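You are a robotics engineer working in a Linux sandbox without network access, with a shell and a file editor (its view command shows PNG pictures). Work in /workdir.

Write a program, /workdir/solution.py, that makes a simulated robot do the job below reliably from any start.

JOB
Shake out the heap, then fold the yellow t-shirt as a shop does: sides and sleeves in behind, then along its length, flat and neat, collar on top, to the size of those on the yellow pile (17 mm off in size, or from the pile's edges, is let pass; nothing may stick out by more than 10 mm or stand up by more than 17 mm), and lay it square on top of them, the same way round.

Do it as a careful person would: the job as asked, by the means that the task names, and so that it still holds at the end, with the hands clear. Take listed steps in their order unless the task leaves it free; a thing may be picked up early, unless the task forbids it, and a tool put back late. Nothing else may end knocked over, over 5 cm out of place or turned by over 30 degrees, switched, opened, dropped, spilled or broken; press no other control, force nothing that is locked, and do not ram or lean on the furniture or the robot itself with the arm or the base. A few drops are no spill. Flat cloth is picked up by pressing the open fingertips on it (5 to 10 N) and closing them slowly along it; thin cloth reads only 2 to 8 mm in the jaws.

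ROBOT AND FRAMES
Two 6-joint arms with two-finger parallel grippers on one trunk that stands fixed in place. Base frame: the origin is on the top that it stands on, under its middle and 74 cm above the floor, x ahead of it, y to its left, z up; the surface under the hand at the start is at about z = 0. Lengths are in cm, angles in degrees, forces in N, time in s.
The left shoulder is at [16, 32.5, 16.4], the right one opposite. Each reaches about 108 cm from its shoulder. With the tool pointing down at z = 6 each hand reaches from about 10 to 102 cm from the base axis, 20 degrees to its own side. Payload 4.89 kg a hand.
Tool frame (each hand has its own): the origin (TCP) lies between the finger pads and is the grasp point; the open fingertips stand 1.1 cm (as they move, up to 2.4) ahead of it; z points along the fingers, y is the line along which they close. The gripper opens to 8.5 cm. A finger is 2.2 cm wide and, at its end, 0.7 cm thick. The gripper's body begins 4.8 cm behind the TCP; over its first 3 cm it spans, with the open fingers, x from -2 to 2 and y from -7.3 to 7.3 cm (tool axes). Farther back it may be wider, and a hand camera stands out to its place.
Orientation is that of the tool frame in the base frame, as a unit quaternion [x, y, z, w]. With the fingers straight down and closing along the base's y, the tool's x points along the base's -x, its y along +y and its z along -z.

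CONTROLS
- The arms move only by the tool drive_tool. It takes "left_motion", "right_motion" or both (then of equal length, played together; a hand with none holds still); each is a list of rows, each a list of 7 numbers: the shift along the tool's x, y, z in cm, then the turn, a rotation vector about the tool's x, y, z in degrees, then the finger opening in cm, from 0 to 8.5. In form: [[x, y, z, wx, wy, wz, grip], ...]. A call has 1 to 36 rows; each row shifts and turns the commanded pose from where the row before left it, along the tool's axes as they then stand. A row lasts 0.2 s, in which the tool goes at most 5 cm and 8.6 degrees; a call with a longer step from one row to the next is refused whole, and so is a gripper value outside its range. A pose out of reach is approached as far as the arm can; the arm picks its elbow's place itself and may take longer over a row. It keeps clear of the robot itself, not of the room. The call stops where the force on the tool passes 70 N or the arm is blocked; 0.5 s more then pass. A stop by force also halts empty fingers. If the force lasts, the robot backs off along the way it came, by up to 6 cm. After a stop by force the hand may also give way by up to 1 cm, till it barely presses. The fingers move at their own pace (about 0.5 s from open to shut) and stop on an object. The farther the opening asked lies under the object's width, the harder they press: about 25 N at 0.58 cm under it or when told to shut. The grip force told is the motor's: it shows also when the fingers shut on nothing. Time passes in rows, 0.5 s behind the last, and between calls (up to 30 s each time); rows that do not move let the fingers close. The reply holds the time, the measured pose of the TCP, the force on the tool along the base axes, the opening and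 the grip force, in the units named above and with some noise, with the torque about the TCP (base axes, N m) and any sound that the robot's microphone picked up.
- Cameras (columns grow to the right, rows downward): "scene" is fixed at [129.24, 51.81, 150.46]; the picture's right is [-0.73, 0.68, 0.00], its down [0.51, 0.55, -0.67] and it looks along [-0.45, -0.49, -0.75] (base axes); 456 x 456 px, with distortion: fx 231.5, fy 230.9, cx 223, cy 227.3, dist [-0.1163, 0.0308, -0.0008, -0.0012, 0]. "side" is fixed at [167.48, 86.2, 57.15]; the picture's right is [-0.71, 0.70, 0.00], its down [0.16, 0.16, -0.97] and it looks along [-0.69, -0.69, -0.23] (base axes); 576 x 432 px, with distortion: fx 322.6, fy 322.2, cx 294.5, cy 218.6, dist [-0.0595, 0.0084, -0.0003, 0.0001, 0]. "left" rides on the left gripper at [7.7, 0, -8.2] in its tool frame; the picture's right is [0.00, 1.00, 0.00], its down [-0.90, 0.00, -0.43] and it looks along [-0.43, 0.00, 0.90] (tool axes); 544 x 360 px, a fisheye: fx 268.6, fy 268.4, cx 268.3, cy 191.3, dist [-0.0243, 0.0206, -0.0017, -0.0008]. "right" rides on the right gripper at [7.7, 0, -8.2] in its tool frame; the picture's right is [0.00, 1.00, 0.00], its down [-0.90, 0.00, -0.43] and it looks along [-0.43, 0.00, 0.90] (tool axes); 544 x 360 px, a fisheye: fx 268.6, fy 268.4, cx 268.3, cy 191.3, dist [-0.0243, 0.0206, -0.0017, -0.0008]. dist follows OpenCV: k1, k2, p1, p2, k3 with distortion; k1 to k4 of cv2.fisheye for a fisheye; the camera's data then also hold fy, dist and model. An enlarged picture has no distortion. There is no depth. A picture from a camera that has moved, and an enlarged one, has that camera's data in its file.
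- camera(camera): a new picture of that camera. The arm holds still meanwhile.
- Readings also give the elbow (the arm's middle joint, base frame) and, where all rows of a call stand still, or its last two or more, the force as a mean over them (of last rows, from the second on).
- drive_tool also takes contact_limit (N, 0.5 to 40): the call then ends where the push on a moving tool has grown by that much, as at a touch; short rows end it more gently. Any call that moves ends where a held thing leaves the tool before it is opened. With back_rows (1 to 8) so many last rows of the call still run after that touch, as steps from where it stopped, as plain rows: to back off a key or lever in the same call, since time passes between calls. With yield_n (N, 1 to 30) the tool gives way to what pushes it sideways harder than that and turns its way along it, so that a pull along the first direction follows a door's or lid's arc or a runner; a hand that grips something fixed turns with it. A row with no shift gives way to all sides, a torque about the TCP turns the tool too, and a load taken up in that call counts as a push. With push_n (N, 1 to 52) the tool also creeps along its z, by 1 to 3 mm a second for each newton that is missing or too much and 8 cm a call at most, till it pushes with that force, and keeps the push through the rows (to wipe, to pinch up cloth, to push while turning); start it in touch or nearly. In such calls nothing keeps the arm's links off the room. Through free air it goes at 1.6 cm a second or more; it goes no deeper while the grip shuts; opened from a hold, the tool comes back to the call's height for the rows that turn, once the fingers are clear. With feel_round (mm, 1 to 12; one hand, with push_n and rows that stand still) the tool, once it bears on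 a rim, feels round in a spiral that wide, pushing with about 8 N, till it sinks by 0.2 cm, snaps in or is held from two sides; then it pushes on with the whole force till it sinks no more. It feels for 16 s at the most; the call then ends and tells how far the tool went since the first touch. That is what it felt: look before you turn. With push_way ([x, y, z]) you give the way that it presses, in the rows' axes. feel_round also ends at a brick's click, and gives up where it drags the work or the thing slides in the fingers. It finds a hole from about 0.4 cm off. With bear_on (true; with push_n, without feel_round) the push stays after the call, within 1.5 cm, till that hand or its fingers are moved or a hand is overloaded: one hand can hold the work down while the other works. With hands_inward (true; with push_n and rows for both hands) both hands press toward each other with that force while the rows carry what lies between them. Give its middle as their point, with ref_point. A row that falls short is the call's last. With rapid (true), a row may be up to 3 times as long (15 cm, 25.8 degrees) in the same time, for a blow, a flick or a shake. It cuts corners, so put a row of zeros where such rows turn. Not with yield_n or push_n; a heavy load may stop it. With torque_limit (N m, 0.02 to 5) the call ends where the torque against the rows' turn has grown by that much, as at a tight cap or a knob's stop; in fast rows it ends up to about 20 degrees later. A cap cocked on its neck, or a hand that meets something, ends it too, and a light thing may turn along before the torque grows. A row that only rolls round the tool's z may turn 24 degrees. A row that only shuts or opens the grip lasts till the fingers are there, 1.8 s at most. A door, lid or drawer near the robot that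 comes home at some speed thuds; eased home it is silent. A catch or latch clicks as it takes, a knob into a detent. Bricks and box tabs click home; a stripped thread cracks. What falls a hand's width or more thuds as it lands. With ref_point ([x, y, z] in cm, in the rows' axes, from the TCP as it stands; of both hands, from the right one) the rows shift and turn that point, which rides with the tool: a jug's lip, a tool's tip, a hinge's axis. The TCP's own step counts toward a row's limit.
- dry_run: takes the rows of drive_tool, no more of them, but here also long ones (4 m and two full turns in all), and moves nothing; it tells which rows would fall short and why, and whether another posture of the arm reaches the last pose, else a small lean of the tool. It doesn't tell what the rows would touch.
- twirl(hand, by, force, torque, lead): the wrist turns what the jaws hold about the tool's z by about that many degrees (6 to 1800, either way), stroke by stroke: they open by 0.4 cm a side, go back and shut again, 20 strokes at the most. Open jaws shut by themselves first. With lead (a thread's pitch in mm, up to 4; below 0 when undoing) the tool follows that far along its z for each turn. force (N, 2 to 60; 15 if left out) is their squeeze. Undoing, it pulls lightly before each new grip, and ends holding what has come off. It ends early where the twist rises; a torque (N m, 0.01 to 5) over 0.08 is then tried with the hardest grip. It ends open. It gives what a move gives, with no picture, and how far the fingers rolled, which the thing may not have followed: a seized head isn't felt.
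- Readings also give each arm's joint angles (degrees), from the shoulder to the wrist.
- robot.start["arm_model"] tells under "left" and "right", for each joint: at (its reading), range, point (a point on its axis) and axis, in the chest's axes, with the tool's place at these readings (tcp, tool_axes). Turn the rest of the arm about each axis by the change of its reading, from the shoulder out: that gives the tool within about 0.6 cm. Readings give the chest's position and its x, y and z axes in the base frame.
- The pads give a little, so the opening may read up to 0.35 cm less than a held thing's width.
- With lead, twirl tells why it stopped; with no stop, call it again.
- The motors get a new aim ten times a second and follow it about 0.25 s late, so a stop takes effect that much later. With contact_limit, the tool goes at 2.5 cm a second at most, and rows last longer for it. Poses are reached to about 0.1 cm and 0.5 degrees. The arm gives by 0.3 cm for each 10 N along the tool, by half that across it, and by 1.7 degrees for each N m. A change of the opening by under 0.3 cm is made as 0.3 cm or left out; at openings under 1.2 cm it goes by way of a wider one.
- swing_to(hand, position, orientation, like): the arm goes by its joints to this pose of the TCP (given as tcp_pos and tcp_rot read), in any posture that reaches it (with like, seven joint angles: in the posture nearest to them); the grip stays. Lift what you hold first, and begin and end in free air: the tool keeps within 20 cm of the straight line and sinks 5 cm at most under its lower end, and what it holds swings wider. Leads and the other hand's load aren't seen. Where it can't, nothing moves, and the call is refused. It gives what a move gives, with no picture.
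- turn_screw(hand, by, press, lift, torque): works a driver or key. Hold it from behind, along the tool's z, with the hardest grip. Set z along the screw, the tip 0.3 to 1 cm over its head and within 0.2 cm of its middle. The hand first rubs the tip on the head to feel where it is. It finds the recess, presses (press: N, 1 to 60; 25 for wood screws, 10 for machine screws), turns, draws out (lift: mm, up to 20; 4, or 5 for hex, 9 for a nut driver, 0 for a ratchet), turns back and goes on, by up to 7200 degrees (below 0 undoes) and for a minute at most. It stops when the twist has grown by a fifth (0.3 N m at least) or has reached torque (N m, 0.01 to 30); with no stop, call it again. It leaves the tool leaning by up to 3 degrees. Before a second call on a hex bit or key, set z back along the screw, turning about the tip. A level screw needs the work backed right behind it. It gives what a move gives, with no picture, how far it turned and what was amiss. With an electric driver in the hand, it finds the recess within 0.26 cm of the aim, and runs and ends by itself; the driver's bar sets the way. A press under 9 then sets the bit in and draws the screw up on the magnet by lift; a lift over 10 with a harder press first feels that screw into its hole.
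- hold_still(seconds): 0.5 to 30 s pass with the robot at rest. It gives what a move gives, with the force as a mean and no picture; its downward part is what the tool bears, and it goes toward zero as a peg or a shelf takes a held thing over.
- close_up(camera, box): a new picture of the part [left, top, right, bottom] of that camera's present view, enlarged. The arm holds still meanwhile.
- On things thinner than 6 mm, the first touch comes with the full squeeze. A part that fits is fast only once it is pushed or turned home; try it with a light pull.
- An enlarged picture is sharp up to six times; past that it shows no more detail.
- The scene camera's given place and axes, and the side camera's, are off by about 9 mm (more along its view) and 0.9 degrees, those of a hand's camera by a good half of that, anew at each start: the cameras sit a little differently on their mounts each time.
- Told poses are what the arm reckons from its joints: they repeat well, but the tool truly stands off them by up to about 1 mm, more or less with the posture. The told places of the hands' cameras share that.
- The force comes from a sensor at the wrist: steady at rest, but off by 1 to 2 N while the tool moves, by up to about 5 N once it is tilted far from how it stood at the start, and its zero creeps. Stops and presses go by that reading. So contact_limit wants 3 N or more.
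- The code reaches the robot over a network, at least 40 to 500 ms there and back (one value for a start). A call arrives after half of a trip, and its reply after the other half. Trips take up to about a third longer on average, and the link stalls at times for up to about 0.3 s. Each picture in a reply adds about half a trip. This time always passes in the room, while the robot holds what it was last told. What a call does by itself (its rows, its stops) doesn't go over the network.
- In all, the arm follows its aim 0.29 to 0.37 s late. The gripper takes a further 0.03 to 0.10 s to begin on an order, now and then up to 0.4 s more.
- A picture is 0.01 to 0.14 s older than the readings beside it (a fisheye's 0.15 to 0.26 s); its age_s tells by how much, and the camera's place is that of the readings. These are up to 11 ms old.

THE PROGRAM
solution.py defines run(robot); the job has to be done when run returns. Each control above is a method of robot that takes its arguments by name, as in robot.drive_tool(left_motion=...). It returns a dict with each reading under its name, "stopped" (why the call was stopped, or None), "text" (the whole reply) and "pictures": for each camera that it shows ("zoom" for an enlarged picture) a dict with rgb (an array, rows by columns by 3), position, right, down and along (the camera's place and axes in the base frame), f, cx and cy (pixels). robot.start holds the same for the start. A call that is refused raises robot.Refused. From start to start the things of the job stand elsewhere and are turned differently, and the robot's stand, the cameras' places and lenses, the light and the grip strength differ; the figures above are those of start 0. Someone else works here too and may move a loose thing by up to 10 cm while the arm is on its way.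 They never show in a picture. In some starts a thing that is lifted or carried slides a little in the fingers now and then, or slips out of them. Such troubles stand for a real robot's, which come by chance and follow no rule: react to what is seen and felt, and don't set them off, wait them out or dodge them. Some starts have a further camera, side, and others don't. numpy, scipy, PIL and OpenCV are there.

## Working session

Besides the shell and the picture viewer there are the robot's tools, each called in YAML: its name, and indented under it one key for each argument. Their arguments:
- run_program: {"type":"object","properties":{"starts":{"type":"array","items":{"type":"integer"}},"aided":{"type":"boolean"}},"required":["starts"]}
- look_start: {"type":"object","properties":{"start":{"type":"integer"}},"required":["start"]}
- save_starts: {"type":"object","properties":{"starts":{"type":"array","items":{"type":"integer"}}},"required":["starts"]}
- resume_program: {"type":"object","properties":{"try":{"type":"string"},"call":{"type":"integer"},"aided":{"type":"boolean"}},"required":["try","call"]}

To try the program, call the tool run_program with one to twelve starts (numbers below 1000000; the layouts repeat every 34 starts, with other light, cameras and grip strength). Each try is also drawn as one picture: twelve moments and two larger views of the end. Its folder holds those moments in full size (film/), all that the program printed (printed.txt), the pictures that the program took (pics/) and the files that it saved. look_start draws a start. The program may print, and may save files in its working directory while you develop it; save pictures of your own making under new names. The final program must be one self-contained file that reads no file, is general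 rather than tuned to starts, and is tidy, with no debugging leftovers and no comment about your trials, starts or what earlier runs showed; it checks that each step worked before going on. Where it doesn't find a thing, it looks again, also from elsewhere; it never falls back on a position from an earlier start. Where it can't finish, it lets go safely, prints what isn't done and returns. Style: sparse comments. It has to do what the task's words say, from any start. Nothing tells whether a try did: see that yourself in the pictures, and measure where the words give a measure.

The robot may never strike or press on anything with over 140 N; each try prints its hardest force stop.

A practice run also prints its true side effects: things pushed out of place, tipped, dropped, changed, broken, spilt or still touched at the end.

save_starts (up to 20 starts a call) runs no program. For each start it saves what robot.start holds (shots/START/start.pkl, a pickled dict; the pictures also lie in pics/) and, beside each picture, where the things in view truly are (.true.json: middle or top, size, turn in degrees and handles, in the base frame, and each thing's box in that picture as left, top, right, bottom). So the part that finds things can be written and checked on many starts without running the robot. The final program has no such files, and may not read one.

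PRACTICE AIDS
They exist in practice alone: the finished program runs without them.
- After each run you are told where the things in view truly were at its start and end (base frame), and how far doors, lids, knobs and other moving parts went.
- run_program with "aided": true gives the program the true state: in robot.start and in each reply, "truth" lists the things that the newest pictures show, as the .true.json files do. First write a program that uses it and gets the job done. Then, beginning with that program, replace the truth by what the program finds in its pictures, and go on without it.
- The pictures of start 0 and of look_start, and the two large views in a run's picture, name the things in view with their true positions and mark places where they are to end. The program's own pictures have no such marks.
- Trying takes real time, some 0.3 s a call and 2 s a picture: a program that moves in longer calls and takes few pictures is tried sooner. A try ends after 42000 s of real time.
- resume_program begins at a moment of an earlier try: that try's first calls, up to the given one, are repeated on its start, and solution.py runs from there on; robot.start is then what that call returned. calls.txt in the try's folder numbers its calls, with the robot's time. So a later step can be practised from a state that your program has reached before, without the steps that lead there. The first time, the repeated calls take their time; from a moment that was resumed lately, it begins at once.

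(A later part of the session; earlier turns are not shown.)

View /workdir/view/g.png

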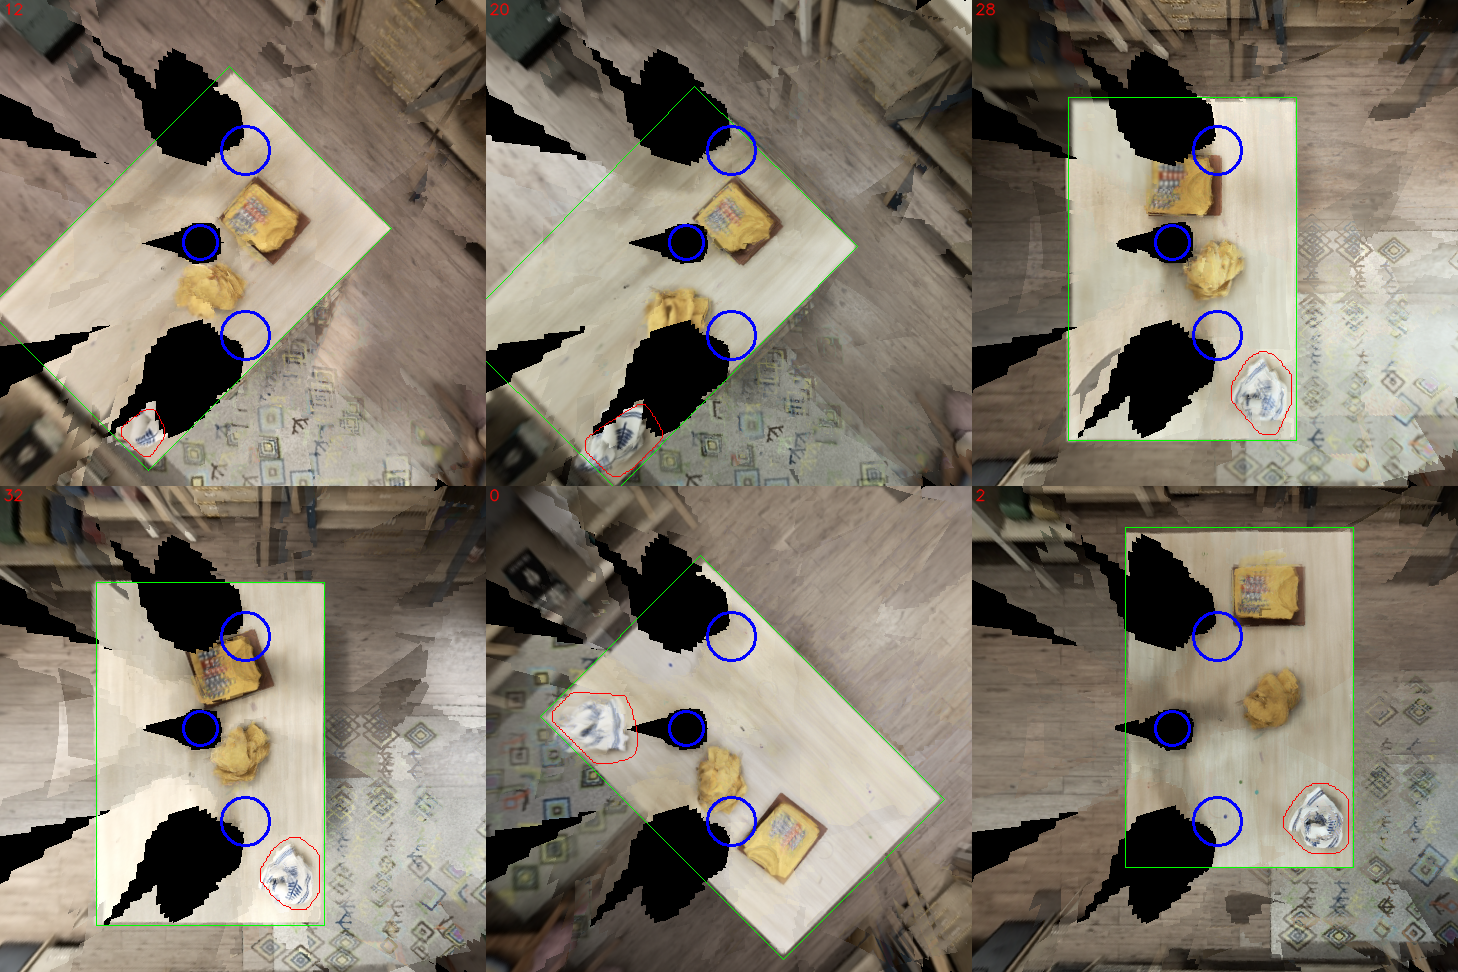

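```bash
cd /workdir; wc -l src/*; cat src/j_work.py
```

```text
   49 src/a_head.py
   82 src/b_kin.py
  177 src/c_rig.py
  179 src/d_view.py
   60 src/dev.py
  174 src/e_hands.py
  136 src/f_scene.py
  110 src/g_paths.py
  144 src/h_places.py
  225 src/i_eyes.py
  365 src/j_work.py
 1701 total


# ---------------------------------------------------------------- carrying out plans

PRESS, STIFFNESS = 7.3, 33.0


class Hands:
    """Pinches cloth and takes it through a plan's stages."""

    def __init__(self, rig):
        self.rig = rig

    def holding(self):
        return np.array([0.1 < self.rig.width(i) < 2.2 and self.rig.state[i, 6] == 0 for i in (0, 1)])

    def pinch(self, plan, used=(True, True), inward=None):
        """Presses the open fingertips on the cloth and closes them along it; tells whether the hands hold it."""
        rig, used = self.rig, np.array(used)
        plan.states[:, ~used, 2] += 6
        rig.travel(*plan["above"][0])
        plan.states[..., 3] += 360 * np.round((rig.state[:, 3] - plan.states[0, :, 3]) / 360)
        above, goal = plan["above"][0], plan["pinch"][0]
        opening, lowest = above[0, 6], goal[:, 2] - 0.8
        goal[:, 6] = opening
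        goal[:, 2] += 0.4 * np.sin(np.radians(np.hypot(goal[:, 4], goal[:, 5]))) - 0.08
        zero = np.array([rig.force(i)[2] for i in (0, 1)])
        for _ in range(8):
            rig.follow([goal], contact_limit=12)
            push = np.array([rig.force(i)[2] for i in (0, 1)]) - zero
            say(rig, "press %s" % push.round(1))  # dev
            off = used & (np.abs(push - PRESS) > 3.3)
            if not off.any():
                break
            heights = np.where(push < 1.5, np.minimum(goal[:, 2], rig.state[:, 2] - 0.3), rig.state[:, 2] + (push - PRESS) / STIFFNESS)
            goal = rig.state.copy()
            goal[off, 2] = np.maximum(heights, lowest)[off]
        if inward is None:
            rows = np.repeat(rig.state[None], 4, axis=0)
            rows[..., 6] = opening * np.array([0.72, 0.45, 0.2, 0])[:, None]
        else:
            rows = self.scoop(opening, inward)
        rows[-2::-2, :, :4] += [(*0.11 * heading(yaw), 0, 1.0) for yaw in rig.state[:, 3]]
        rig.play(rows)
        say(rig, "pinched")  # dev
        if self.holding()[used].all():
            return True
        self.let_go()
        return False

    def scoop(self, opening, inward):
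        """Rows in which the inner finger stays on the cloth while the outer one pushes its edge up."""
        rig = self.rig
        gaps = np.linspace(opening, 0.8, 7)
        for share in (1.0, 0.5, 0.0):
            rows = np.repeat(rig.state[None], len(gaps), axis=0)
            rolls = 20 * np.linspace(0, 1, len(gaps)) ** 2
            rows[..., 4:6] -= share * (STYLE[1] == "scoop") * (rolls - rolls[0])[:, None, None] * inward
            rots = rotations(rows)
            inner = REACH * rots[..., 2] + (gaps[:, None] / 2 * np.sign(rots[0, :, :2, 1] @ inward))[..., None] * rots[..., 1] * (STYLE[1] != "sym")
            rows[..., :3] += inner[0] - inner
            rows[..., 6] = gaps[:, None]
            rows = np.concatenate([rows[1:], rows[-1:]])
            rows[..., 6] = np.r_[gaps[:-1], 0][:, None]
            if rig.room(rows).min() > 2.8:
                break
        log("scoop", STYLE[1], share)  # dev
        return rows

    def move(self, keys, step=4.6, **options):
        """Follows the keys to their end, also where the cloth slips out of a hand."""
        rig = self.rig
        rows = densify(np.concatenate([rig.state[None], keys]), step)
        while len(rows):
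            held = self.holding().sum()
            stopped = rig.play(rows, **options)
            say(rig, "moved")  # dev
            if not stopped:
                break
            if self.holding().sum() >= held:
                raise Trouble("the arms were stopped on their way")
            reached = np.abs(rows - rig.state)[..., :3].sum((1, 2)).argmin()
            rows = densify(np.concatenate([rig.state[None], rows[min(reached + 1, len(rows) - 1):]]))

    def stretch(self, plan, most=9.0):
        """Moves the hands apart till the cloth is taut and fits the rest of the plan to that; gives their distance."""
        rig, planned = self.rig, plan["stretch"][-1]
        left, right = fingertips(planned)
        apart = np.array([[1], [-1]]) * np.r_[unit(left - right), 0, 0, 0, 0] / 2
        later = plan.states[np.flatnonzero(plan.stages == "stretch")[-1]:]
        widest = max([extra for extra in np.arange(0, most + 0.1, 1.5) if rig.room(planned + extra * apart) > 2.8], default=0)
        if self.holding().all():
            rig.follow([planned + widest * apart], contact_limit=4)
            say(rig, "stretched")  # dev
        gap = dist(*fingertips(rig.state)) - 0.9
        extra = gap - dist(left, right)
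        if extra > 0:
            extra = max([share * extra for share in (0.25, 0.5, 0.75, 1) if rig.room(later + share * extra * apart).min() > 2.5], default=0)
        later += extra * apart
        return gap

    def shake(self, plan):
        down, up = plan["shake"]
        self.move([up])
        if self.holding().all():
            self.rig.follow([down, down, up, up, down, down, up], step=14, turn=24, rapid=True)
            say(self.rig, "shaken")  # dev

    def release(self, plan):
        self.rig.follow([plan[stage][-1] for stage in ("open", "wipe", "rise")], step=[0.06, 1.2, 4.6])
        say(self.rig, "released")  # dev

    def let_go(self):
        """Opens the fingers, low down if they hold cloth, and lifts them clear."""
        rig = self.rig
        if self.holding().any():
            rig.follow([[changed(state, z=min(state[2], 15)) for state in rig.state]], contact_limit=8)
        opened = np.array([changed(state, (0, 0, 0.3), grip=max(state[6], 4.0)) for state in rig.state])
        rig.follow([opened, [changed(state, z=max(state[2], 12)) for state in opened]], step=[0.11, 4.6])


# ---------------------------------------------------------------- the job

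class Job:
    def __init__(self, robot):
        self.rig = Rig(robot)
        self.eyes, self.hands = Eyes(self.rig), Hands(self.rig)
        self.todo = ["finding the shirt and the pile", "shaking the shirt out", "folding its sides in", "folding it onto the pile"]

    def find(self):
        """Surveys the table, and tells the pile from the heap."""
        for rise in (0, 5, -4):
            TAG[0] = "survey"  # dev
            try:
                views = self.eyes.survey(rise)
                table = MAP.fill(find_table(views))
                self.eyes.table = MAP.depth(table)
                yellow, others = find_things(views, table)
                yellow.sort(key=lambda mask: -mask.sum())
                centres = [MAP.points()[mask][:, :2].mean(0) for mask in yellow]
                log("yellow", [(c.round(1).tolist(), m.sum() / 4) for c, m in zip(centres, yellow)], "others", [(MAP.points()[m][:, :2].mean(0).round().tolist(), m.sum() / 4) for m in others])  # dev
                for k, centre in enumerate(centres if len(centres) > 1 else []):
                    pile = self.see_pile(centre)
                    if pile:
                        self.scene = Scene(self.rig, table, others)
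                        self.scene.set_pile(pile)
                        self.place = centres[k == 0]
                        return
            except Trouble as trouble:
                print("Looking again:", trouble)
        raise Trouble("the heap and the yellow pile were not both found")

    def see_pile(self, centre, shunned=False):
        TAG[0] = "pile"  # dev
        return as_pile(self.eyes.look(centre, 5.0, 19.0, 38.0, 28.0), centre, self.eyes.table, shunned)

    def see_shirt(self, radius=31.0):
        """The shirt's outline, looked for farther around where it isn't wholly in view."""
        TAG[0] = "shirt"  # dev
        pile, shape = self.scene.pile, None
        for wider in (0, 8, 20):
            views = self.eyes.look(self.place, 0.5, radius + wider, min(60.0, 15 + 1.25 * (radius + wider)), enlarged=wider < 20)
            for view in views:
                view.cover(np.array([at(corner, z) for corner in pile.corners(1.2) for z in (0.0, pile.top)]))
            try:
                shape = Shape(views, self.place, 0.5, self.eyes.table, np.any([~self.scene.table, *self.scene.others], axis=0))
            except Trouble:
                continue
            self.place = shape.centre
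            log("shape", shape.centre.round(1), "area", round(shape.area), "cut", round(shape.cut, 3), "red", shape.reds)  # dev
            if shape.cut < 0.02 or wider:
                break
        if shape is None:
            raise Trouble("the shirt is not to be seen")
        return shape

    def spread(self):
        """Hangs the shirt by its tips, then by its hem, till it lies flat and face down; gives its outline and frame."""
        shunned, hem_tries, radius = [], 0, 22.0
        for cycle in range(12):
            budget(cycle)  # dev
            shape, radius = self.see_shirt(radius), 31.0
            frame, miss = shape.hem(reach=10)
            if miss < 0.6:
                frame = shape.hem(reach=20, angles=[frame.angle])[0]
            u, v = frame.uv(shape.rim).T
            armpits = [u[side * v > HALF_WIDTH + 1.5].max(initial=0) for side in (1, -1)]
            face = -1 if shape.red_side(frame) * self.scene.pile.red_side > 0 else 1
            tucked = -shape.grid.sample(shape.depth, frame.xy(np.concatenate([SHOULDER, SHOULDER * [1, -1]]))).min()
            log("hem", "tucked", round(tucked, 1), frame.origin.round(1), round(frame.angle, 1), "miss", round(miss, 2), "top", u.min().round(1), "reach", v.max().round(1), v.min().round(1), "armpits", np.round(armpits, 1), "face", face, shape.red_side(frame))  # dev
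            plan = NO_PLAN
            if miss < 0.6:
                if u.min() < 2.2 and shape.red is None and tucked < (1.0 if cycle < 5 else 2.5):
                    if self.layout.folding_cost(frame, 300) < 300:
                        return shape, frame
                if hem_tries < 4 and max(armpits) < 26 and (u.min() < 2.2 or hem_tries < 2):
                    plan, lay = self.by_the_hem(shape, frame, face)
            hem_tries = hem_tries + 1 if plan.cost < np.inf else 0
            if not hem_tries:
                plan, lay = self.by_the_tips(shape, shunned)
            log("plan", "hem" if hem_tries else "tips", round(plan.cost, 1), plan.twists, "lay", lay.end.round(), round(bearing(lay.way)), lay.side, "pinch", plan["pinch"].round(1).tolist())  # dev
            if not self.hands.pinch(plan):
                shunned = [] if hem_tries or shunned else [fingertips(plan["pinch"][0])[:, :2]]
                continue
            self.hands.move(plan["lift"])
            gap = self.hands.stretch(plan)
            log("gap", round(gap, 1))  # dev
            if hem_tries != 1:
                self.hands.shake(plan)
            self.hands.move(np.concatenate([plan["shake"][-1:], plan["lay"]]), step=3)
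            by_sleeves = -3.5 < gap - SLEEVE_SPAN < 7.5 or not self.hands.holding().all()
            shunned = [] if hem_tries or by_sleeves else [fingertips(self.rig.state)[:, :2]]
            self.hands.release(plan)
            self.place = lay.end - (20 if hem_tries else 13) * lay.way
        raise Trouble("the shirt does not come to lie flat")

    def by_the_hem(self, shape, frame, face):
        corners = [shape.hem_corner(frame, side, HALF_WIDTH - 1.5, 1.1) for side in (1, -1)]
        options = [(corners[::side], self.layout.folding[side * face]) for side in (1, -1)]
        return self.layout.spreading(options, 2.7, HEM_SPAN, FLIPS)

    def by_the_tips(self, shape, shunned):
        """Plans to hang the shirt by the two tips of its outline that lie farthest apart."""
        pairs = sorted(itertools.combinations(shape.corners(), 2), key=lambda pair: -dist(pair[0][0], pair[1][0]) - 4 * (pair[0][1] + pair[1][1]))
        lays = self.layout.opening_places(SLEEVE_SPAN, 32)
        for (a, _), (b, _) in pairs[:12]:
            if not any(max(min(dist(tip, spot) for spot in spots) for tip in (a, b)) < 6 for spots in shunned):
                tips = [shape.inside(tip, 1.3) for tip in (a, b)]
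                plan, lay = self.layout.spreading([(tips[::order], lays) for order in (1, -1)], 3.0, SLEEVE_SPAN, TWISTS)
                if lay:
                    return plan, lay
        raise Trouble("no two tips of the shirt are within reach")

    def fold_sides(self, shape, frame):
        """Folds one side in, then the other; gives the strip's outline and frame."""
        half, halves = self.scene.pile.width / 2, [HALF_WIDTH, HALF_WIDTH]
        for k, side in enumerate((1, -1)):
            for attempt in range(4):
                u, v = frame.uv(shape.rim).T
                out = side * v - half
                needed = [out[u < 22].max() > 2.2, out[u > 30].max() > 2.2]
                log("side", side, "frame", frame.origin.round(1), round(frame.angle, 1), "edge", shape.edge(frame, side, 2, 40)[::2].round(1), needed)  # dev
                if not any(needed):
                    break
                if attempt == 3:
                    raise Trouble("a side of the shirt stays out")
                self.fold_side(shape, frame, side, half - 0.25, needed)
                self.place = frame.xy((LENGTH / 2, 0))
                shape = self.see_shirt(28.0)
                fits = [shape.hem([*halves[:k], reach, *halves[k + 1:]], angles=[frame.angle]) for reach in (half, HALF_WIDTH)]
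                frame, miss = min(fits, key=lambda fit: fit[1])
                log("refit", [round(fit[1], 2) for fit in fits])  # dev
                if miss > 1.0:
                    raise Trouble("the shirt has lost its shape")
            halves[k] = half
            frame = self.squared(shape, frame, [1, -1][:k + 1], half)
        log("strip", frame.origin.round(1), round(frame.angle, 1), (shape.edge(frame, 1, 4, 42) + shape.edge(frame, -1, 4, 42))[::2].round(1))  # dev
        return shape, shape.box(frame.angle)

    @staticmethod
    def squared(shape, frame, sides, half):
        """The frame that runs along the folded edges."""
        offsets = np.mean([side * (shape.edge(frame, side, 6, 41) - half) for side in sides], axis=0)
        slope, offset = np.polyfit(np.arange(6, 42), offsets, 1)
        return Frame(frame.xy((0, offset)), frame.angle + math.degrees(slope))

    def fold_side(self, shape, frame, side, crease, needed):
        u, v = frame.uv(shape.rim).T
        k = np.argmax(np.where(u < 22, side * v - 0.45 * u, -np.inf))
        tip = np.array([u[k], v[k]])
        sleeve = frame.uv(shape.inside(frame.xy(tip + 1.5 * unit([14, side * 15] - tip)), 1.1))
        hem = np.array([LENGTH - 1.6, side * (np.median(shape.edge(frame, side, LENGTH - 4, LENGTH - 2)) - 1.1)])
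        grips = np.where(np.array(needed)[:, None], [sleeve, hem], np.array([SLEEVE_GRIP, HEM_GRIP]) * [1, side])
        plan = self.layout.side_fold(frame, grips, side * crease, 250)
        if plan is NO_PLAN:
            raise Trouble("a side of the shirt is out of reach")
        has_hem = frame.uv(plan["pinch"][0, :, :2])[:, 0] > 25
        log("fold", grips.round(1).tolist(), round(plan.cost, 1), plan["pinch"].round(1).tolist(), plan["fold"][-1].round(1).tolist())  # dev
        if self.hands.pinch(plan, np.where(has_hem, needed[1], needed[0])):
            self.hands.move(plan["fold"], step=3.5)
            self.hands.release(plan)

    def see_folded(self, box):
        self.place = box.centre
        shape = self.see_shirt(box.length / 2 + 7)
        box = shape.box(box.angle)
        log("box", box.origin.round(1), np.round([box.angle, box.length, box.width], 1))  # dev
        return shape, box

    @staticmethod
    def within_reach(plan_for, box):
        """A plan for the folded shirt, with the hands farther in from its sides if need be."""
        for narrower in (0.0, 1.0, -0.8, 2.5, 4.0):
            plan = plan_for(Box(box.centre, box.angle, box.length, box.width - narrower, box.top))
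            if plan is not NO_PLAN:
                return plan
        raise Trouble("the folded shirt is out of reach")

    def fold_hem(self, shape, box):
        """Folds the strip's hem up to its collar."""
        for _ in range(3):
            crease = max(self.scene.pile.length + 0.8 * (STYLE[0] == 'F'), box.length / 2)
            plan = self.within_reach(lambda strip: self.layout.hem_fold(strip, crease), box)
            log("hem fold", round(plan.cost, 1), plan["pinch"].round(1).tolist(), plan["fold"][-1].round(1).tolist())  # dev
            if self.hands.pinch(plan):
                self.hands.move(plan["fold"], step=4)
                self.hands.release(plan)
                snap(self.rig, at(box.xy((11, 0)), 2), 17, "hemfold")  # dev
                box = Box(box.xy((11.5, 0)), box.angle, 26, box.width)
            shape, box = self.see_folded(box)
            if box.length < 27:
                return shape, box
        raise Trouble("the hem does not stay folded")

    def stack(self, shape, box):
        """Lifts the folded shirt and lays it on the pile."""
        pile = not box.top and self.see_pile(self.scene.pile.centre, MAP.fill(box.corners(1.5)))
        if pile:
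            self.scene.set_pile(pile)
        for attempt in range(3):
            plan = self.within_reach(self.layout.placing, box)
            log("stack", box.origin.round(1), np.round([box.angle, box.length, box.width], 1), round(plan.cost, 1), plan["pinch"].round(1).tolist(), plan["lay"][-1].round(1).tolist())  # dev
            if self.hands.pinch(plan, inward=np.sign(box.length / 2 - grip_u(box)) * box.axes[0]) and lifted(self, plan, box):
                break
            shape, box = self.see_folded(box) if not box.top else (shape, box)
        else:
            raise Trouble("the folded shirt cannot be picked up")
        self.hands.move(plan["lift"][2:], step=4)
        snap(self.rig, fingertips(self.rig.state).mean(0) - box.length / 2 * UP, box.length / 2 + 6, "hang")  # dev
        self.hands.move(plan["lay"], step=3)
        snap(self.rig, at(self.scene.pile.centre, 7), 17, "laid")  # dev
        self.hands.release(plan)
        self.plan = plan  # dev

    def check(self):
        pile = self.scene.pile
        TAG[0] = "final"  # dev
        views = self.eyes.look(pile.centre, pile.top + 2, 19.0, 38.0, 28.0)
        snap(self.rig, at(pile.centre, 7), 17, "end")  # dev
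        keep("pilebox", vars(pile))  # dev

    def do(self):
        self.find()
        self.layout = Layout(Planner(self.rig, self.scene))
        self.todo.pop(0)
        shape, frame = self.spread()
        self.todo.pop(0)
        shape, box = self.fold_sides(shape, frame)
        self.todo.pop(0)
        shape, box = self.fold_hem(shape, box)
        self.stack(shape, box)
        self.check()
        again(self, box)  # dev
        self.todo.pop(0)


def run(robot):
    setup(robot)  # dev
    job = Job(robot)
    try:
        job.do()
    except (Trouble, robot.Refused) as trouble:
        log("TROUBLE", trouble)  # dev
        job.hands.let_go()
        print(f"Stopped: {trouble}. Not done: {', '.join(job.todo)}.")
```

```bash
cd /workdir; cat src/g_paths.py src/h_places.py src/dev.py
```

```text
# ---------------------------------------------------------------- the shirt and the ways it is handled

LENGTH, HALF_WIDTH = 44.0, 15.7
HALF_OUTLINE = [(0, 5.4), (5, 14), (10, 24), (18.3, 19.8), (18, HALF_WIDTH), (LENGTH, HALF_WIDTH)]
OUTLINE = np.array(HALF_OUTLINE + [(u, -v) for u, v in HALF_OUTLINE[::-1]])
SHOULDER = np.array([(5, 14), (6.5, 16.5), (10, 17.5), (16, 17)])
SLEEVE_GRIP, HEM_GRIP = np.array([10.5, 22.5]), np.array([42.5, 14.5])
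SLEEVE_SPAN, HEM_SPAN = 43.0, 28.5
HANG, LAY_BACK, LAY_CURVE = 45.0, 47.0, [(41, 38), (29, 28), (7, 4.5), (0, 1.0)]


def hand_line(angle):
    """The bearing from the right hand to the left, counted so that turning between two of them never crosses the arms."""
    return 90 + wrap(angle - 90)


def pinch_path(points, z, angle, opening, tilt=(0.0, 0.0)):
    path = Path(tilt)
    path.add("above", [at(point, z + 6) for point in points], angle, opening)
    path.add("pinch", [at(point, z) for point in points], angle, weight=1.5)
    return path


def leave(path, way, opening, wipe):
    tips, angle = path.marks[-1][:, :3], path.marks[-1][1, 3]
    roll = path.marks[-1][:, 4:6].mean(0)
    path.add("open", tips + 0.1 * UP, angle, opening, roll)
    path.add("wipe", tips + wipe, angle, opening, roll)
    path.add("rise", tips + wipe + at(way, 5), angle, opening, roll)


class Lay:
    """Where hanging cloth is laid out: the hands end at `end`, going along `angle`, the left one on that side."""

    def __init__(self, end, angle, side, cost=0.0):
        self.end, self.way, self.side, self.cost = end, heading(angle), side, cost
        self.line = hand_line(angle + 90 * side)
        self.top = end - LAY_BACK * self.way

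    def finish(self, path, gap):
        path.hold("stretch", self.top, HANG, self.line, gap)
        path.hold("shake", self.top, HANG - 10, self.line, gap)
        path.hold("shake", self.top, HANG, self.line, gap)
        for back, z in LAY_CURVE:
            path.hold("lay", self.end - back * self.way, z, self.line, gap)
        path.weights[-1] = 1.0
        leave(path, self.way, 1.4, at(3.5 * self.way, -0.2))
        return path

    def path_from(self, points, opening, gap):
        line = hand_line(bearing(points[0] - points[1]))
        path = pinch_path(points, 0.0, line, opening)
        path.add("lift", [at(point, 6) for point in points], line)
        path.carry("lift", self.top, HANG, self.line, min(max(dist(*points) - 2, 20), gap - 2))
        return self.finish(path, gap)


def flap_path(points, feet, line, opening, level):
    """Takes the cloth at the points over the crease on which the feet lie, and lets it go at that height."""
    inward, radius = unit(feet[0] - points[0]), np.linalg.norm(feet - points, axis=1) - opening / 2
    path = pinch_path(points, 0.0, line, opening)
    for turn in (30, 60, 90, 120, 150, 180):
        across, up = heading(turn)
        heights = 0.5 + 0.9 * radius * up + (level - 0.5) * turn / 180
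        path.add("fold", np.c_[feet - np.outer(radius * across, inward), heights], line, roll=inward * turn / 5)
    path.weights[-1] = 1.0
    leave(path, inward, 1.4, at(3.2 * inward, 0.0))
    return path


def side_fold_path(frame, grips, crease, order):
    """Takes the sleeve and the hem corner (u, v) over the crease; with order 1 the left hand has the hem."""
    grips, line = np.array(grips)[::-order], hand_line(frame.angle + 90 - 90 * order)
    return flap_path(frame.xy(grips), frame.xy(np.c_[grips[:, 0], [crease, crease]]), line, 2.5, 1.5)


def grips_of(box, u, side):
    """Two spots across a folded shirt, the left hand's on that side, and the line between the hands."""
    across = side * (box.width / 2 - 1.7)
    return box.xy([(u, across), (u, -across)]), hand_line(box.angle + 90 * side)


def hem_fold_path(strip, crease, side):
    points, line = grips_of(strip, strip.length - 1.1, side)
    return flap_path(points, grips_of(strip, crease, side)[0], line, 2.8, 2.2)


def pile_keys(path, pile, side, packet, run_up=6.0):
    """Draws the hanging shirt's lower end over the pile's collar end, lays it down and opens the far fingers."""
    line, gap, hang = hand_line(pile.angle - 90 * side), packet.width - 3.7, pile.length - 4.2
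    end, way = (pile.length + packet.length) / 2 - 3.4, pile.axes[0]
    keys = [(-run_up / 2.4, hang - 3, 0), (4.5, hang - 7, 10), (11, 7.5, 15), (end - 3, 4, 20), (end, 1.8, 20)]
    (path.carry if path.marks else path.hold)("lift", pile.xy((-run_up, 0)), pile.top + hang + 2, line, gap)
    for along, height, roll in keys:
        path.hold("lay", pile.xy((along, 0)), pile.top + height, line, gap, roll=roll * way)
    path.weights[-1] = 1.0
    for stage, height in (("open", 1.8), ("rise", 8.0)):
        path.hold(stage, pile.xy((end + 2.8, 0)), pile.top + height, line, gap, grip=6.4, roll=20 * way)
    return path


def place_path(packet, pile, side, run_up=6.0):
    """Lifts the folded shirt by its fold and takes it to the pile."""
    points, line = grips_of(packet, packet.length - 2.0, side)
    path, hang = pinch_path(points, 0.4, line, 5.0, 8 * packet.axes[0]), pile.length - 4.0
    for along, height in ((0.06, 0.14), (0.27, 0.47), (0.46, 0.8), (0.58, 1.1)):
        path.hold("lift", packet.xy((packet.length - 4 - along * hang, 0)), 1 + height * hang, line, packet.width - 3.7)
    return pile_keys(path, pile, side, packet, run_up)


# ---------------------------------------------------------------- choosing where to work

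class Layout:
    """Ranks the places on the table for laying the shirt out and for folding it."""

    def __init__(self, planner):
        self.planner, self.scene, self.arms = planner, planner.scene, planner.rig.arms
        self.grid = Grid((15, 0), 92, 4.0)
        self.ease = {z: [self._ease(arm, z) for arm in self.arms] for z in (0.0, HANG)}
        spots = MAP.points()[::5, ::5, :2][self.scene.free[::5, ::5] > 10]
        self.angles = np.tile(np.arange(0, 360, 15), len(spots))
        self.centres = np.repeat(spots, 24, axis=0)
        ways = np.stack([np.cos(np.radians(self.angles)), np.sin(np.radians(self.angles))], -1)
        self.axes = np.stack([ways, ways[:, ::-1] * [-1, 1]], 1)
        self.pile_sides = {side: self._pile_cost(side) for side in (1, -1)}
        self.folding = {side: self._folding_places(side) for side in (1, -1)}
        log("layout", self.pile_sides, {k: [(l.end.round().tolist(), round(bearing(l.way)), round(l.cost, 1)) for l in v] for k, v in self.folding.items()})  # dev

    def _ease(self, arm, z):
        tips = self.grid.points(z)[:, :, None]
        leans = np.array([size * heading(way) for size in (25, 50) for way in range(0, 360, 45)] + [(0, 0)])
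        states = np.zeros((*tips.shape[:2], len(leans), 7))
        states[..., 3] = np.degrees(np.arctan2(tips[..., 1] - arm.base[1], tips[..., 0] - arm.base[0]))
        states[..., 4:6] = leans
        rots = rotations(states)
        room = arm.solve(tips - REACH * rots[..., 2], rots)[2]
        return np.minimum((strain(room) + (leans ** 2).sum(1) / 700).min(-1), 100)

    def effort(self, left, right, z=0.0):
        """A quick guess at the cost of having the hands at these places."""
        lines = [np.stack([arm.base[:2] + 0 * tip, tip], -2)[..., None, :, :] for arm, tip in zip(self.arms, (left, right))]
        apart = segment_gaps(*lines)[..., 0, 0]
        reach = sum(self.grid.sample(ease, tip) for ease, tip in zip(self.ease[z], (left, right)))
        return reach + 0.08 * np.maximum(0, 15 - apart) ** 2

    def _xy(self, u, v):
        """That spot of the shirt for every candidate place."""
        return self.centres + np.array([u - LENGTH / 2, v]) @ self.axes

    def _pair(self, u, v, z=0.0):
        return self.effort(self._xy(u, v), self._xy(u, -v), z)

    def _crowding(self, outline):
        ring = np.concatenate([np.linspace(a, b, 5)[1:] for a, b in zip(outline, np.roll(outline, -1, axis=0))])
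        margin = np.min([MAP.sample(self.scene.free, self._xy(*uv)) for uv in ring], axis=0)
        return 0.25 * np.maximum(0, 5 - margin) ** 2 + 10 * np.maximum(0, -margin)

    def _laying(self, u, side, gap):
        return self._pair(u - LAY_BACK, side * gap / 2, HANG) + self._pair(u, side * gap / 2)

    def _best(self, costs, count):
        """The cheapest candidates that differ from one another."""
        costs, chosen = costs.copy(), []
        while len(chosen) < count and costs.min() < 100:
            k = costs.argmin()
            chosen.append(k)
            costs[(np.linalg.norm(self.centres - self.centres[k], axis=1) < 7) & (np.abs(wrap(self.angles - self.angles[k])) < 20)] = np.inf
        return chosen

    def _folded(self, frame, length):
        return Box(frame.xy((length / 2, 0)), frame.angle, length, self.scene.pile.width)

    def _pile_cost(self, side):
        path = Path()
        pile_keys(path, self.scene.pile, side, self.scene.pile)
        return self.planner.fit(path).cost

    def _folding_places(self, side):
        """Lays, with the left hand on that side, after which the shirt can be folded and taken to the pile."""
        crease, costs = self.scene.pile.width / 2, self._crowding(OUTLINE - [[2, 0]] * (OUTLINE[:, :1] < 5))
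        for flap in (1, -1):
            spots = [[self._xy(u, flap * across) for u, across in (grip, (grip[0], 2 * crease - grip[1]))] for grip in (SLEEVE_GRIP, HEM_GRIP)]
            costs += np.minimum(*(sum(self.effort(*pair) for pair in zip(*spots[::order])) for order in (1, -1)))
        costs += np.minimum(*(self._pair(self.scene.pile.length - 2, 7.7 * s) + self.pile_sides[s] - min(self.pile_sides.values()) for s in (1, -1)))
        costs += np.minimum(*(self._pair(LENGTH - 1, 7.7 * s) + self._pair(3, 7.7 * s) for s in (1, -1)))
        costs += self._laying(HEM_GRIP[0], side, HEM_SPAN)
        lays = []
        for k in self._best(costs, 8):
            frame = Frame(self._xy(0, 0)[k], self.angles[k])
            lay = Lay(frame.xy((HEM_GRIP[0], 0)), frame.angle, side, self._crowding(OUTLINE)[k])
            bound = min([120.0] + [other.cost + 10 for other in lays])
            lay.cost += self.planner.fit(lay.finish(Path(), HEM_SPAN), bound=bound).cost
            if lay.cost < bound:
                lay.cost += self.folding_cost(frame, bound - lay.cost)
            if lay.cost < bound:
                lays.append(lay)
        return sorted(lays, key=lambda lay: lay.cost)

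    def folding_cost(self, frame, bound):
        cost = 0.0
        for flap in (1, -1):
            grips = np.array([SLEEVE_GRIP, HEM_GRIP]) * [1, flap]
            cost += self.side_fold(frame, grips, flap * self.scene.pile.width / 2, bound - cost).cost
        least = min(self.pile_sides.values())
        cost += self.hem_fold(self._folded(frame, LENGTH), self.scene.pile.length, bound - cost).cost
        return cost + self.placing(self._folded(frame, self.scene.pile.length - 1), bound - cost + least).cost - least

    def _cheapest(self, paths, bound):
        best = NO_PLAN
        for path in sorted(paths, key=lambda path: self.effort(*path.marks[1][:, :2])):
            if bound > 0:
                best = min(best, self.planner.fit(path, bound=min(bound, best.cost)), key=lambda plan: plan.cost)
        return best

    def side_fold(self, frame, grips, crease, bound=150.0):
        return self._cheapest([side_fold_path(frame, grips, crease, order) for order in (1, -1)], bound)

    def hem_fold(self, strip, crease, bound=250.0):
        return self._cheapest([hem_fold_path(strip, crease, side) for side in (1, -1)], bound)

    def placing(self, packet, bound=250.0):
        sides = [side for side, cost in self.pile_sides.items() if cost < bound] or [1, -1]
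        return self._cheapest([place_path(packet, self.scene.pile, side) for side in sides], bound)

    def opening_places(self, gap, length):
        """Lays after which the end that comes down first, `length` behind the hands, can be taken for the last lay."""
        outline = np.array([(LENGTH - length, 17), (LENGTH - 8, 17), (LENGTH, gap / 2 + 2)])
        costs = self._crowding(np.concatenate([outline, outline[::-1] * [1, -1]]))
        onward = {side: min([60.0] + [lay.cost for lay in lays]) for side, lays in self.folding.items()}
        grips = {side: self._pair(LENGTH - length + 4, -side * 14) for side in (1, -1)}
        costs += sum(np.minimum(*(1.5 * grips[s] + onward[s * face] for s in (1, -1))) for face in (1, -1)) / 2 - min(onward.values())
        lays = []
        for side in (1, -1):
            total = costs + self._laying(LENGTH, side, gap)
            lays += [Lay(self._xy(LENGTH, 0)[k], self.angles[k], side, total[k]) for k in self._best(total, 6)]
        return sorted(lays, key=lambda lay: lay.cost)

    def spreading(self, options, opening, gap, twists):
        """The cheapest of the options (the two hands' grips, lays), as its plan and its lay."""
        best, chosen, tries = NO_PLAN, None, []
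        for points, lays in options:
            line = hand_line(bearing(points[0] - points[1]))
            pinches = self.planner.plans(pinch_path(points, 0.0, line, opening), twists, 100.0)[:3]
            tries += [(pinches[0].cost + lay.cost + abs(lay.line - line) / 90, points, lay, pinches) for lay in lays if pinches]
        for least, points, lay, pinches in sorted(tries, key=lambda entry: entry[0])[:8]:
            if least < best.cost:
                pairs = [pinch.twists for pinch in pinches] if len(twists) > 4 else twists
                plan = self.planner.fit(lay.path_from(points, opening, gap), pairs, min(150.0, best.cost - lay.cost))
                if plan.cost + lay.cost < best.cost:
                    best, chosen = plan, lay
                    best.cost += lay.cost
        return best, chosen


import pickle, time
T0 = time.time()
COUNT = [0]
def keep(name, obj):
    COUNT[0] += 1
    with open("k%03d_%s.pkl" % (COUNT[0], name), "wb") as f: pickle.dump(obj, f)
def log(*a):
    with open("log.txt", "a") as f: print(*a, file=f)
def say(rig, tag):
    L = rig.reply
    log(tag, "t=%.1f real=%.0f" % (L["clock"], time.time() - T0), *[f"{h[0]}:{L[h+'_tcp_pos']} F{L[h+'_wrist_force']} w{L[h+'_width']}" for h in HANDS], L["stopped"] or "")
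def tee(rep):
    for t in rep.get("truth", []):
        if t["name"] == "yellow t-shirt": return t
TAG = ["x"]
def tell(rep):
    t = tee(rep)
    if t: log("   ", COUNT[0], TAG[0], t["own_corners"], t["neck"], t["lies_open"], t["top_z"], "real=%.0f" % (time.time() - T0))
def budget(cycle):
    if time.time() - T0 > LIMIT[0]: raise Trouble("dev budget")
LIMIT = [2400]
CAMS = {}
KEYS = {(41, 59, 28, 39, 5, 34): 0, (40, 49, 28, 39, 5, 32): 1, (56, 3, 30, 51, -50, 27): 2, (52, 58, 37, 39, 2, 32): 3, (41, 60, 29, 39, 4, 30): 4, (40, 45, 36, 39, 2, 36): 5, (41, 52, 34, 47, 1, 29): 6, (44, 55, 31, 46, 9, 31): 7, (40, 46, 36, 39, 5, 35): 8, (54, 14, 33, 59, -49, 34): 9, (42, 55, 35, 39, 4, 34): 10, (56, 7, 29, 47, -46, 31): 11, (41, 54, 29, 47, 2, 30): 12, (39, 54, 32, 56, 2, 31): 13, (60, 2, 30, 54, -47, 35): 14, (54, 57, 26, 47, 8, 36): 15, (47, 1, 27, 45, -34, 37): 16, (46, 11, 37, 58, -37, 35): 17, (45, 61, 30, 38, 7, 37): 18, (55, 10, 28, 48, -36, 35): 19, (44, 56, 30, 39, 5, 33): 20, (55, 11, 27, 56, -36, 34): 21, (44, 60, 27, 39, 3, 36): 22, (37, 55, 27, 39, 2, 35): 23, (45, 52, 28, 39, 3, 36): 24, (55, 10, 32, 60, -51, 34): 25, (42, 58, 34, 47, 3, 32): 26, (46, 62, 29, 47, 1, 27): 27, (42, 60, 31, 46, 9, 30): 28, (56, 6, 37, 55, -33, 35): 29, (44, 51, 28, 39, 5, 37): 30, (47, 63, 29, 39, 3, 35): 31, (52, 56, 35, 39, 0, 36): 32, (39, 52, 32, 47, 9, 32): 33}
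def which(robot):
    k = np.array(robot.start['left_tcp_pos'] + robot.start['right_tcp_pos'])
    return min(KEYS.items(), key=lambda e: dist(e[0], k))[1]

VARIANTS = {}
def setup(robot):
    STYLE[:] = VARIANTS.get(which(robot), STYLE); log("start", which(robot), STYLE)
def snap(rig, point, half, tag):
    if "side" not in rig.robot.start["pictures"] or not hasattr(rig.robot, "dry_run"): return
    v = View(rig.robot.start["pictures"]["side"]); c = v.pixels(point); r = half * v.focal[0] / dist(v.place, point)
    try:
        rep = rig.robot.close_up(camera="side", box=np.clip([c - r, c + r], 0, v.clear.shape[::-1]).round().astype(int).ravel().tolist())
    except rig.robot.Refused as e: return log("snap refused", e)
    keep("side-" + tag, dict(pic=rep["pictures"]["zoom"], truth=rep.get("truth"))); TAG0 = TAG[0]; TAG[0] = tag; tell(rep); TAG[0] = TAG0
def lifted(job, plan, box):
    job.hands.move(plan["lift"][:2], step=3); rig = job.rig
    if not hasattr(rig.robot, "dry_run"): return True
    snap(rig, fingertips(rig.state).mean(0) - 4 * UP, 15, "lifted")
    v = View(rig.robot.start["pictures"]["scene"]); c = v.pixels(fingertips(rig.state).mean(0) - 4 * UP)
    try: rep = rig.robot.close_up(camera="scene", box=np.clip([c - 35, c + 35], 0, v.clear.shape[::-1]).round().astype(int).ravel().tolist())
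    except rig.robot.Refused: return True
    keep("side-scene", dict(pic=rep["pictures"]["zoom"], truth=rep.get("truth"))); TAG[0] = "lifted"; tell(rep); t = tee(rep)
    if STYLE[0] == "H" or not t: return job.hands.holding().all()
    if t["neck"][2] - box.top > 6 and min(c[2] for c in t["own_corners"][:2]) - box.top > 6 and job.hands.holding().all(): return True
    log("NOT LIFTED", STYLE)
    way = -box.axes[0]; back = plan["lift"][:1].copy(); back[..., 2] -= 1.8; back[..., :2] += 2.0 * way
    job.hands.move(np.concatenate([plan["lift"][:1], back]), step=3)
    o = back[0].copy(); o[:, 6] = 1.7; w = o.copy(); w[:, :2] += 4.2 * way; r = w.copy(); r[:, 2] += 6
    rig.follow([o, w, r], step=[0.06, 1.2, 4.6]); say(rig, "put back")
    STYLE[1] = {"sym": "hold", "hold": "scoop", "scoop": "hold"}[STYLE[1]]
    return False
def again(job, box):
    if time.time() - T0 > LIMIT[0] + 2400: return
    pile = job.scene.pile; STYLE[1] = STYLE[2]
    job.stack(None, Box(pile.centre, pile.angle, pile.length - 0.4, box.width, pile.top)); job.check()
```

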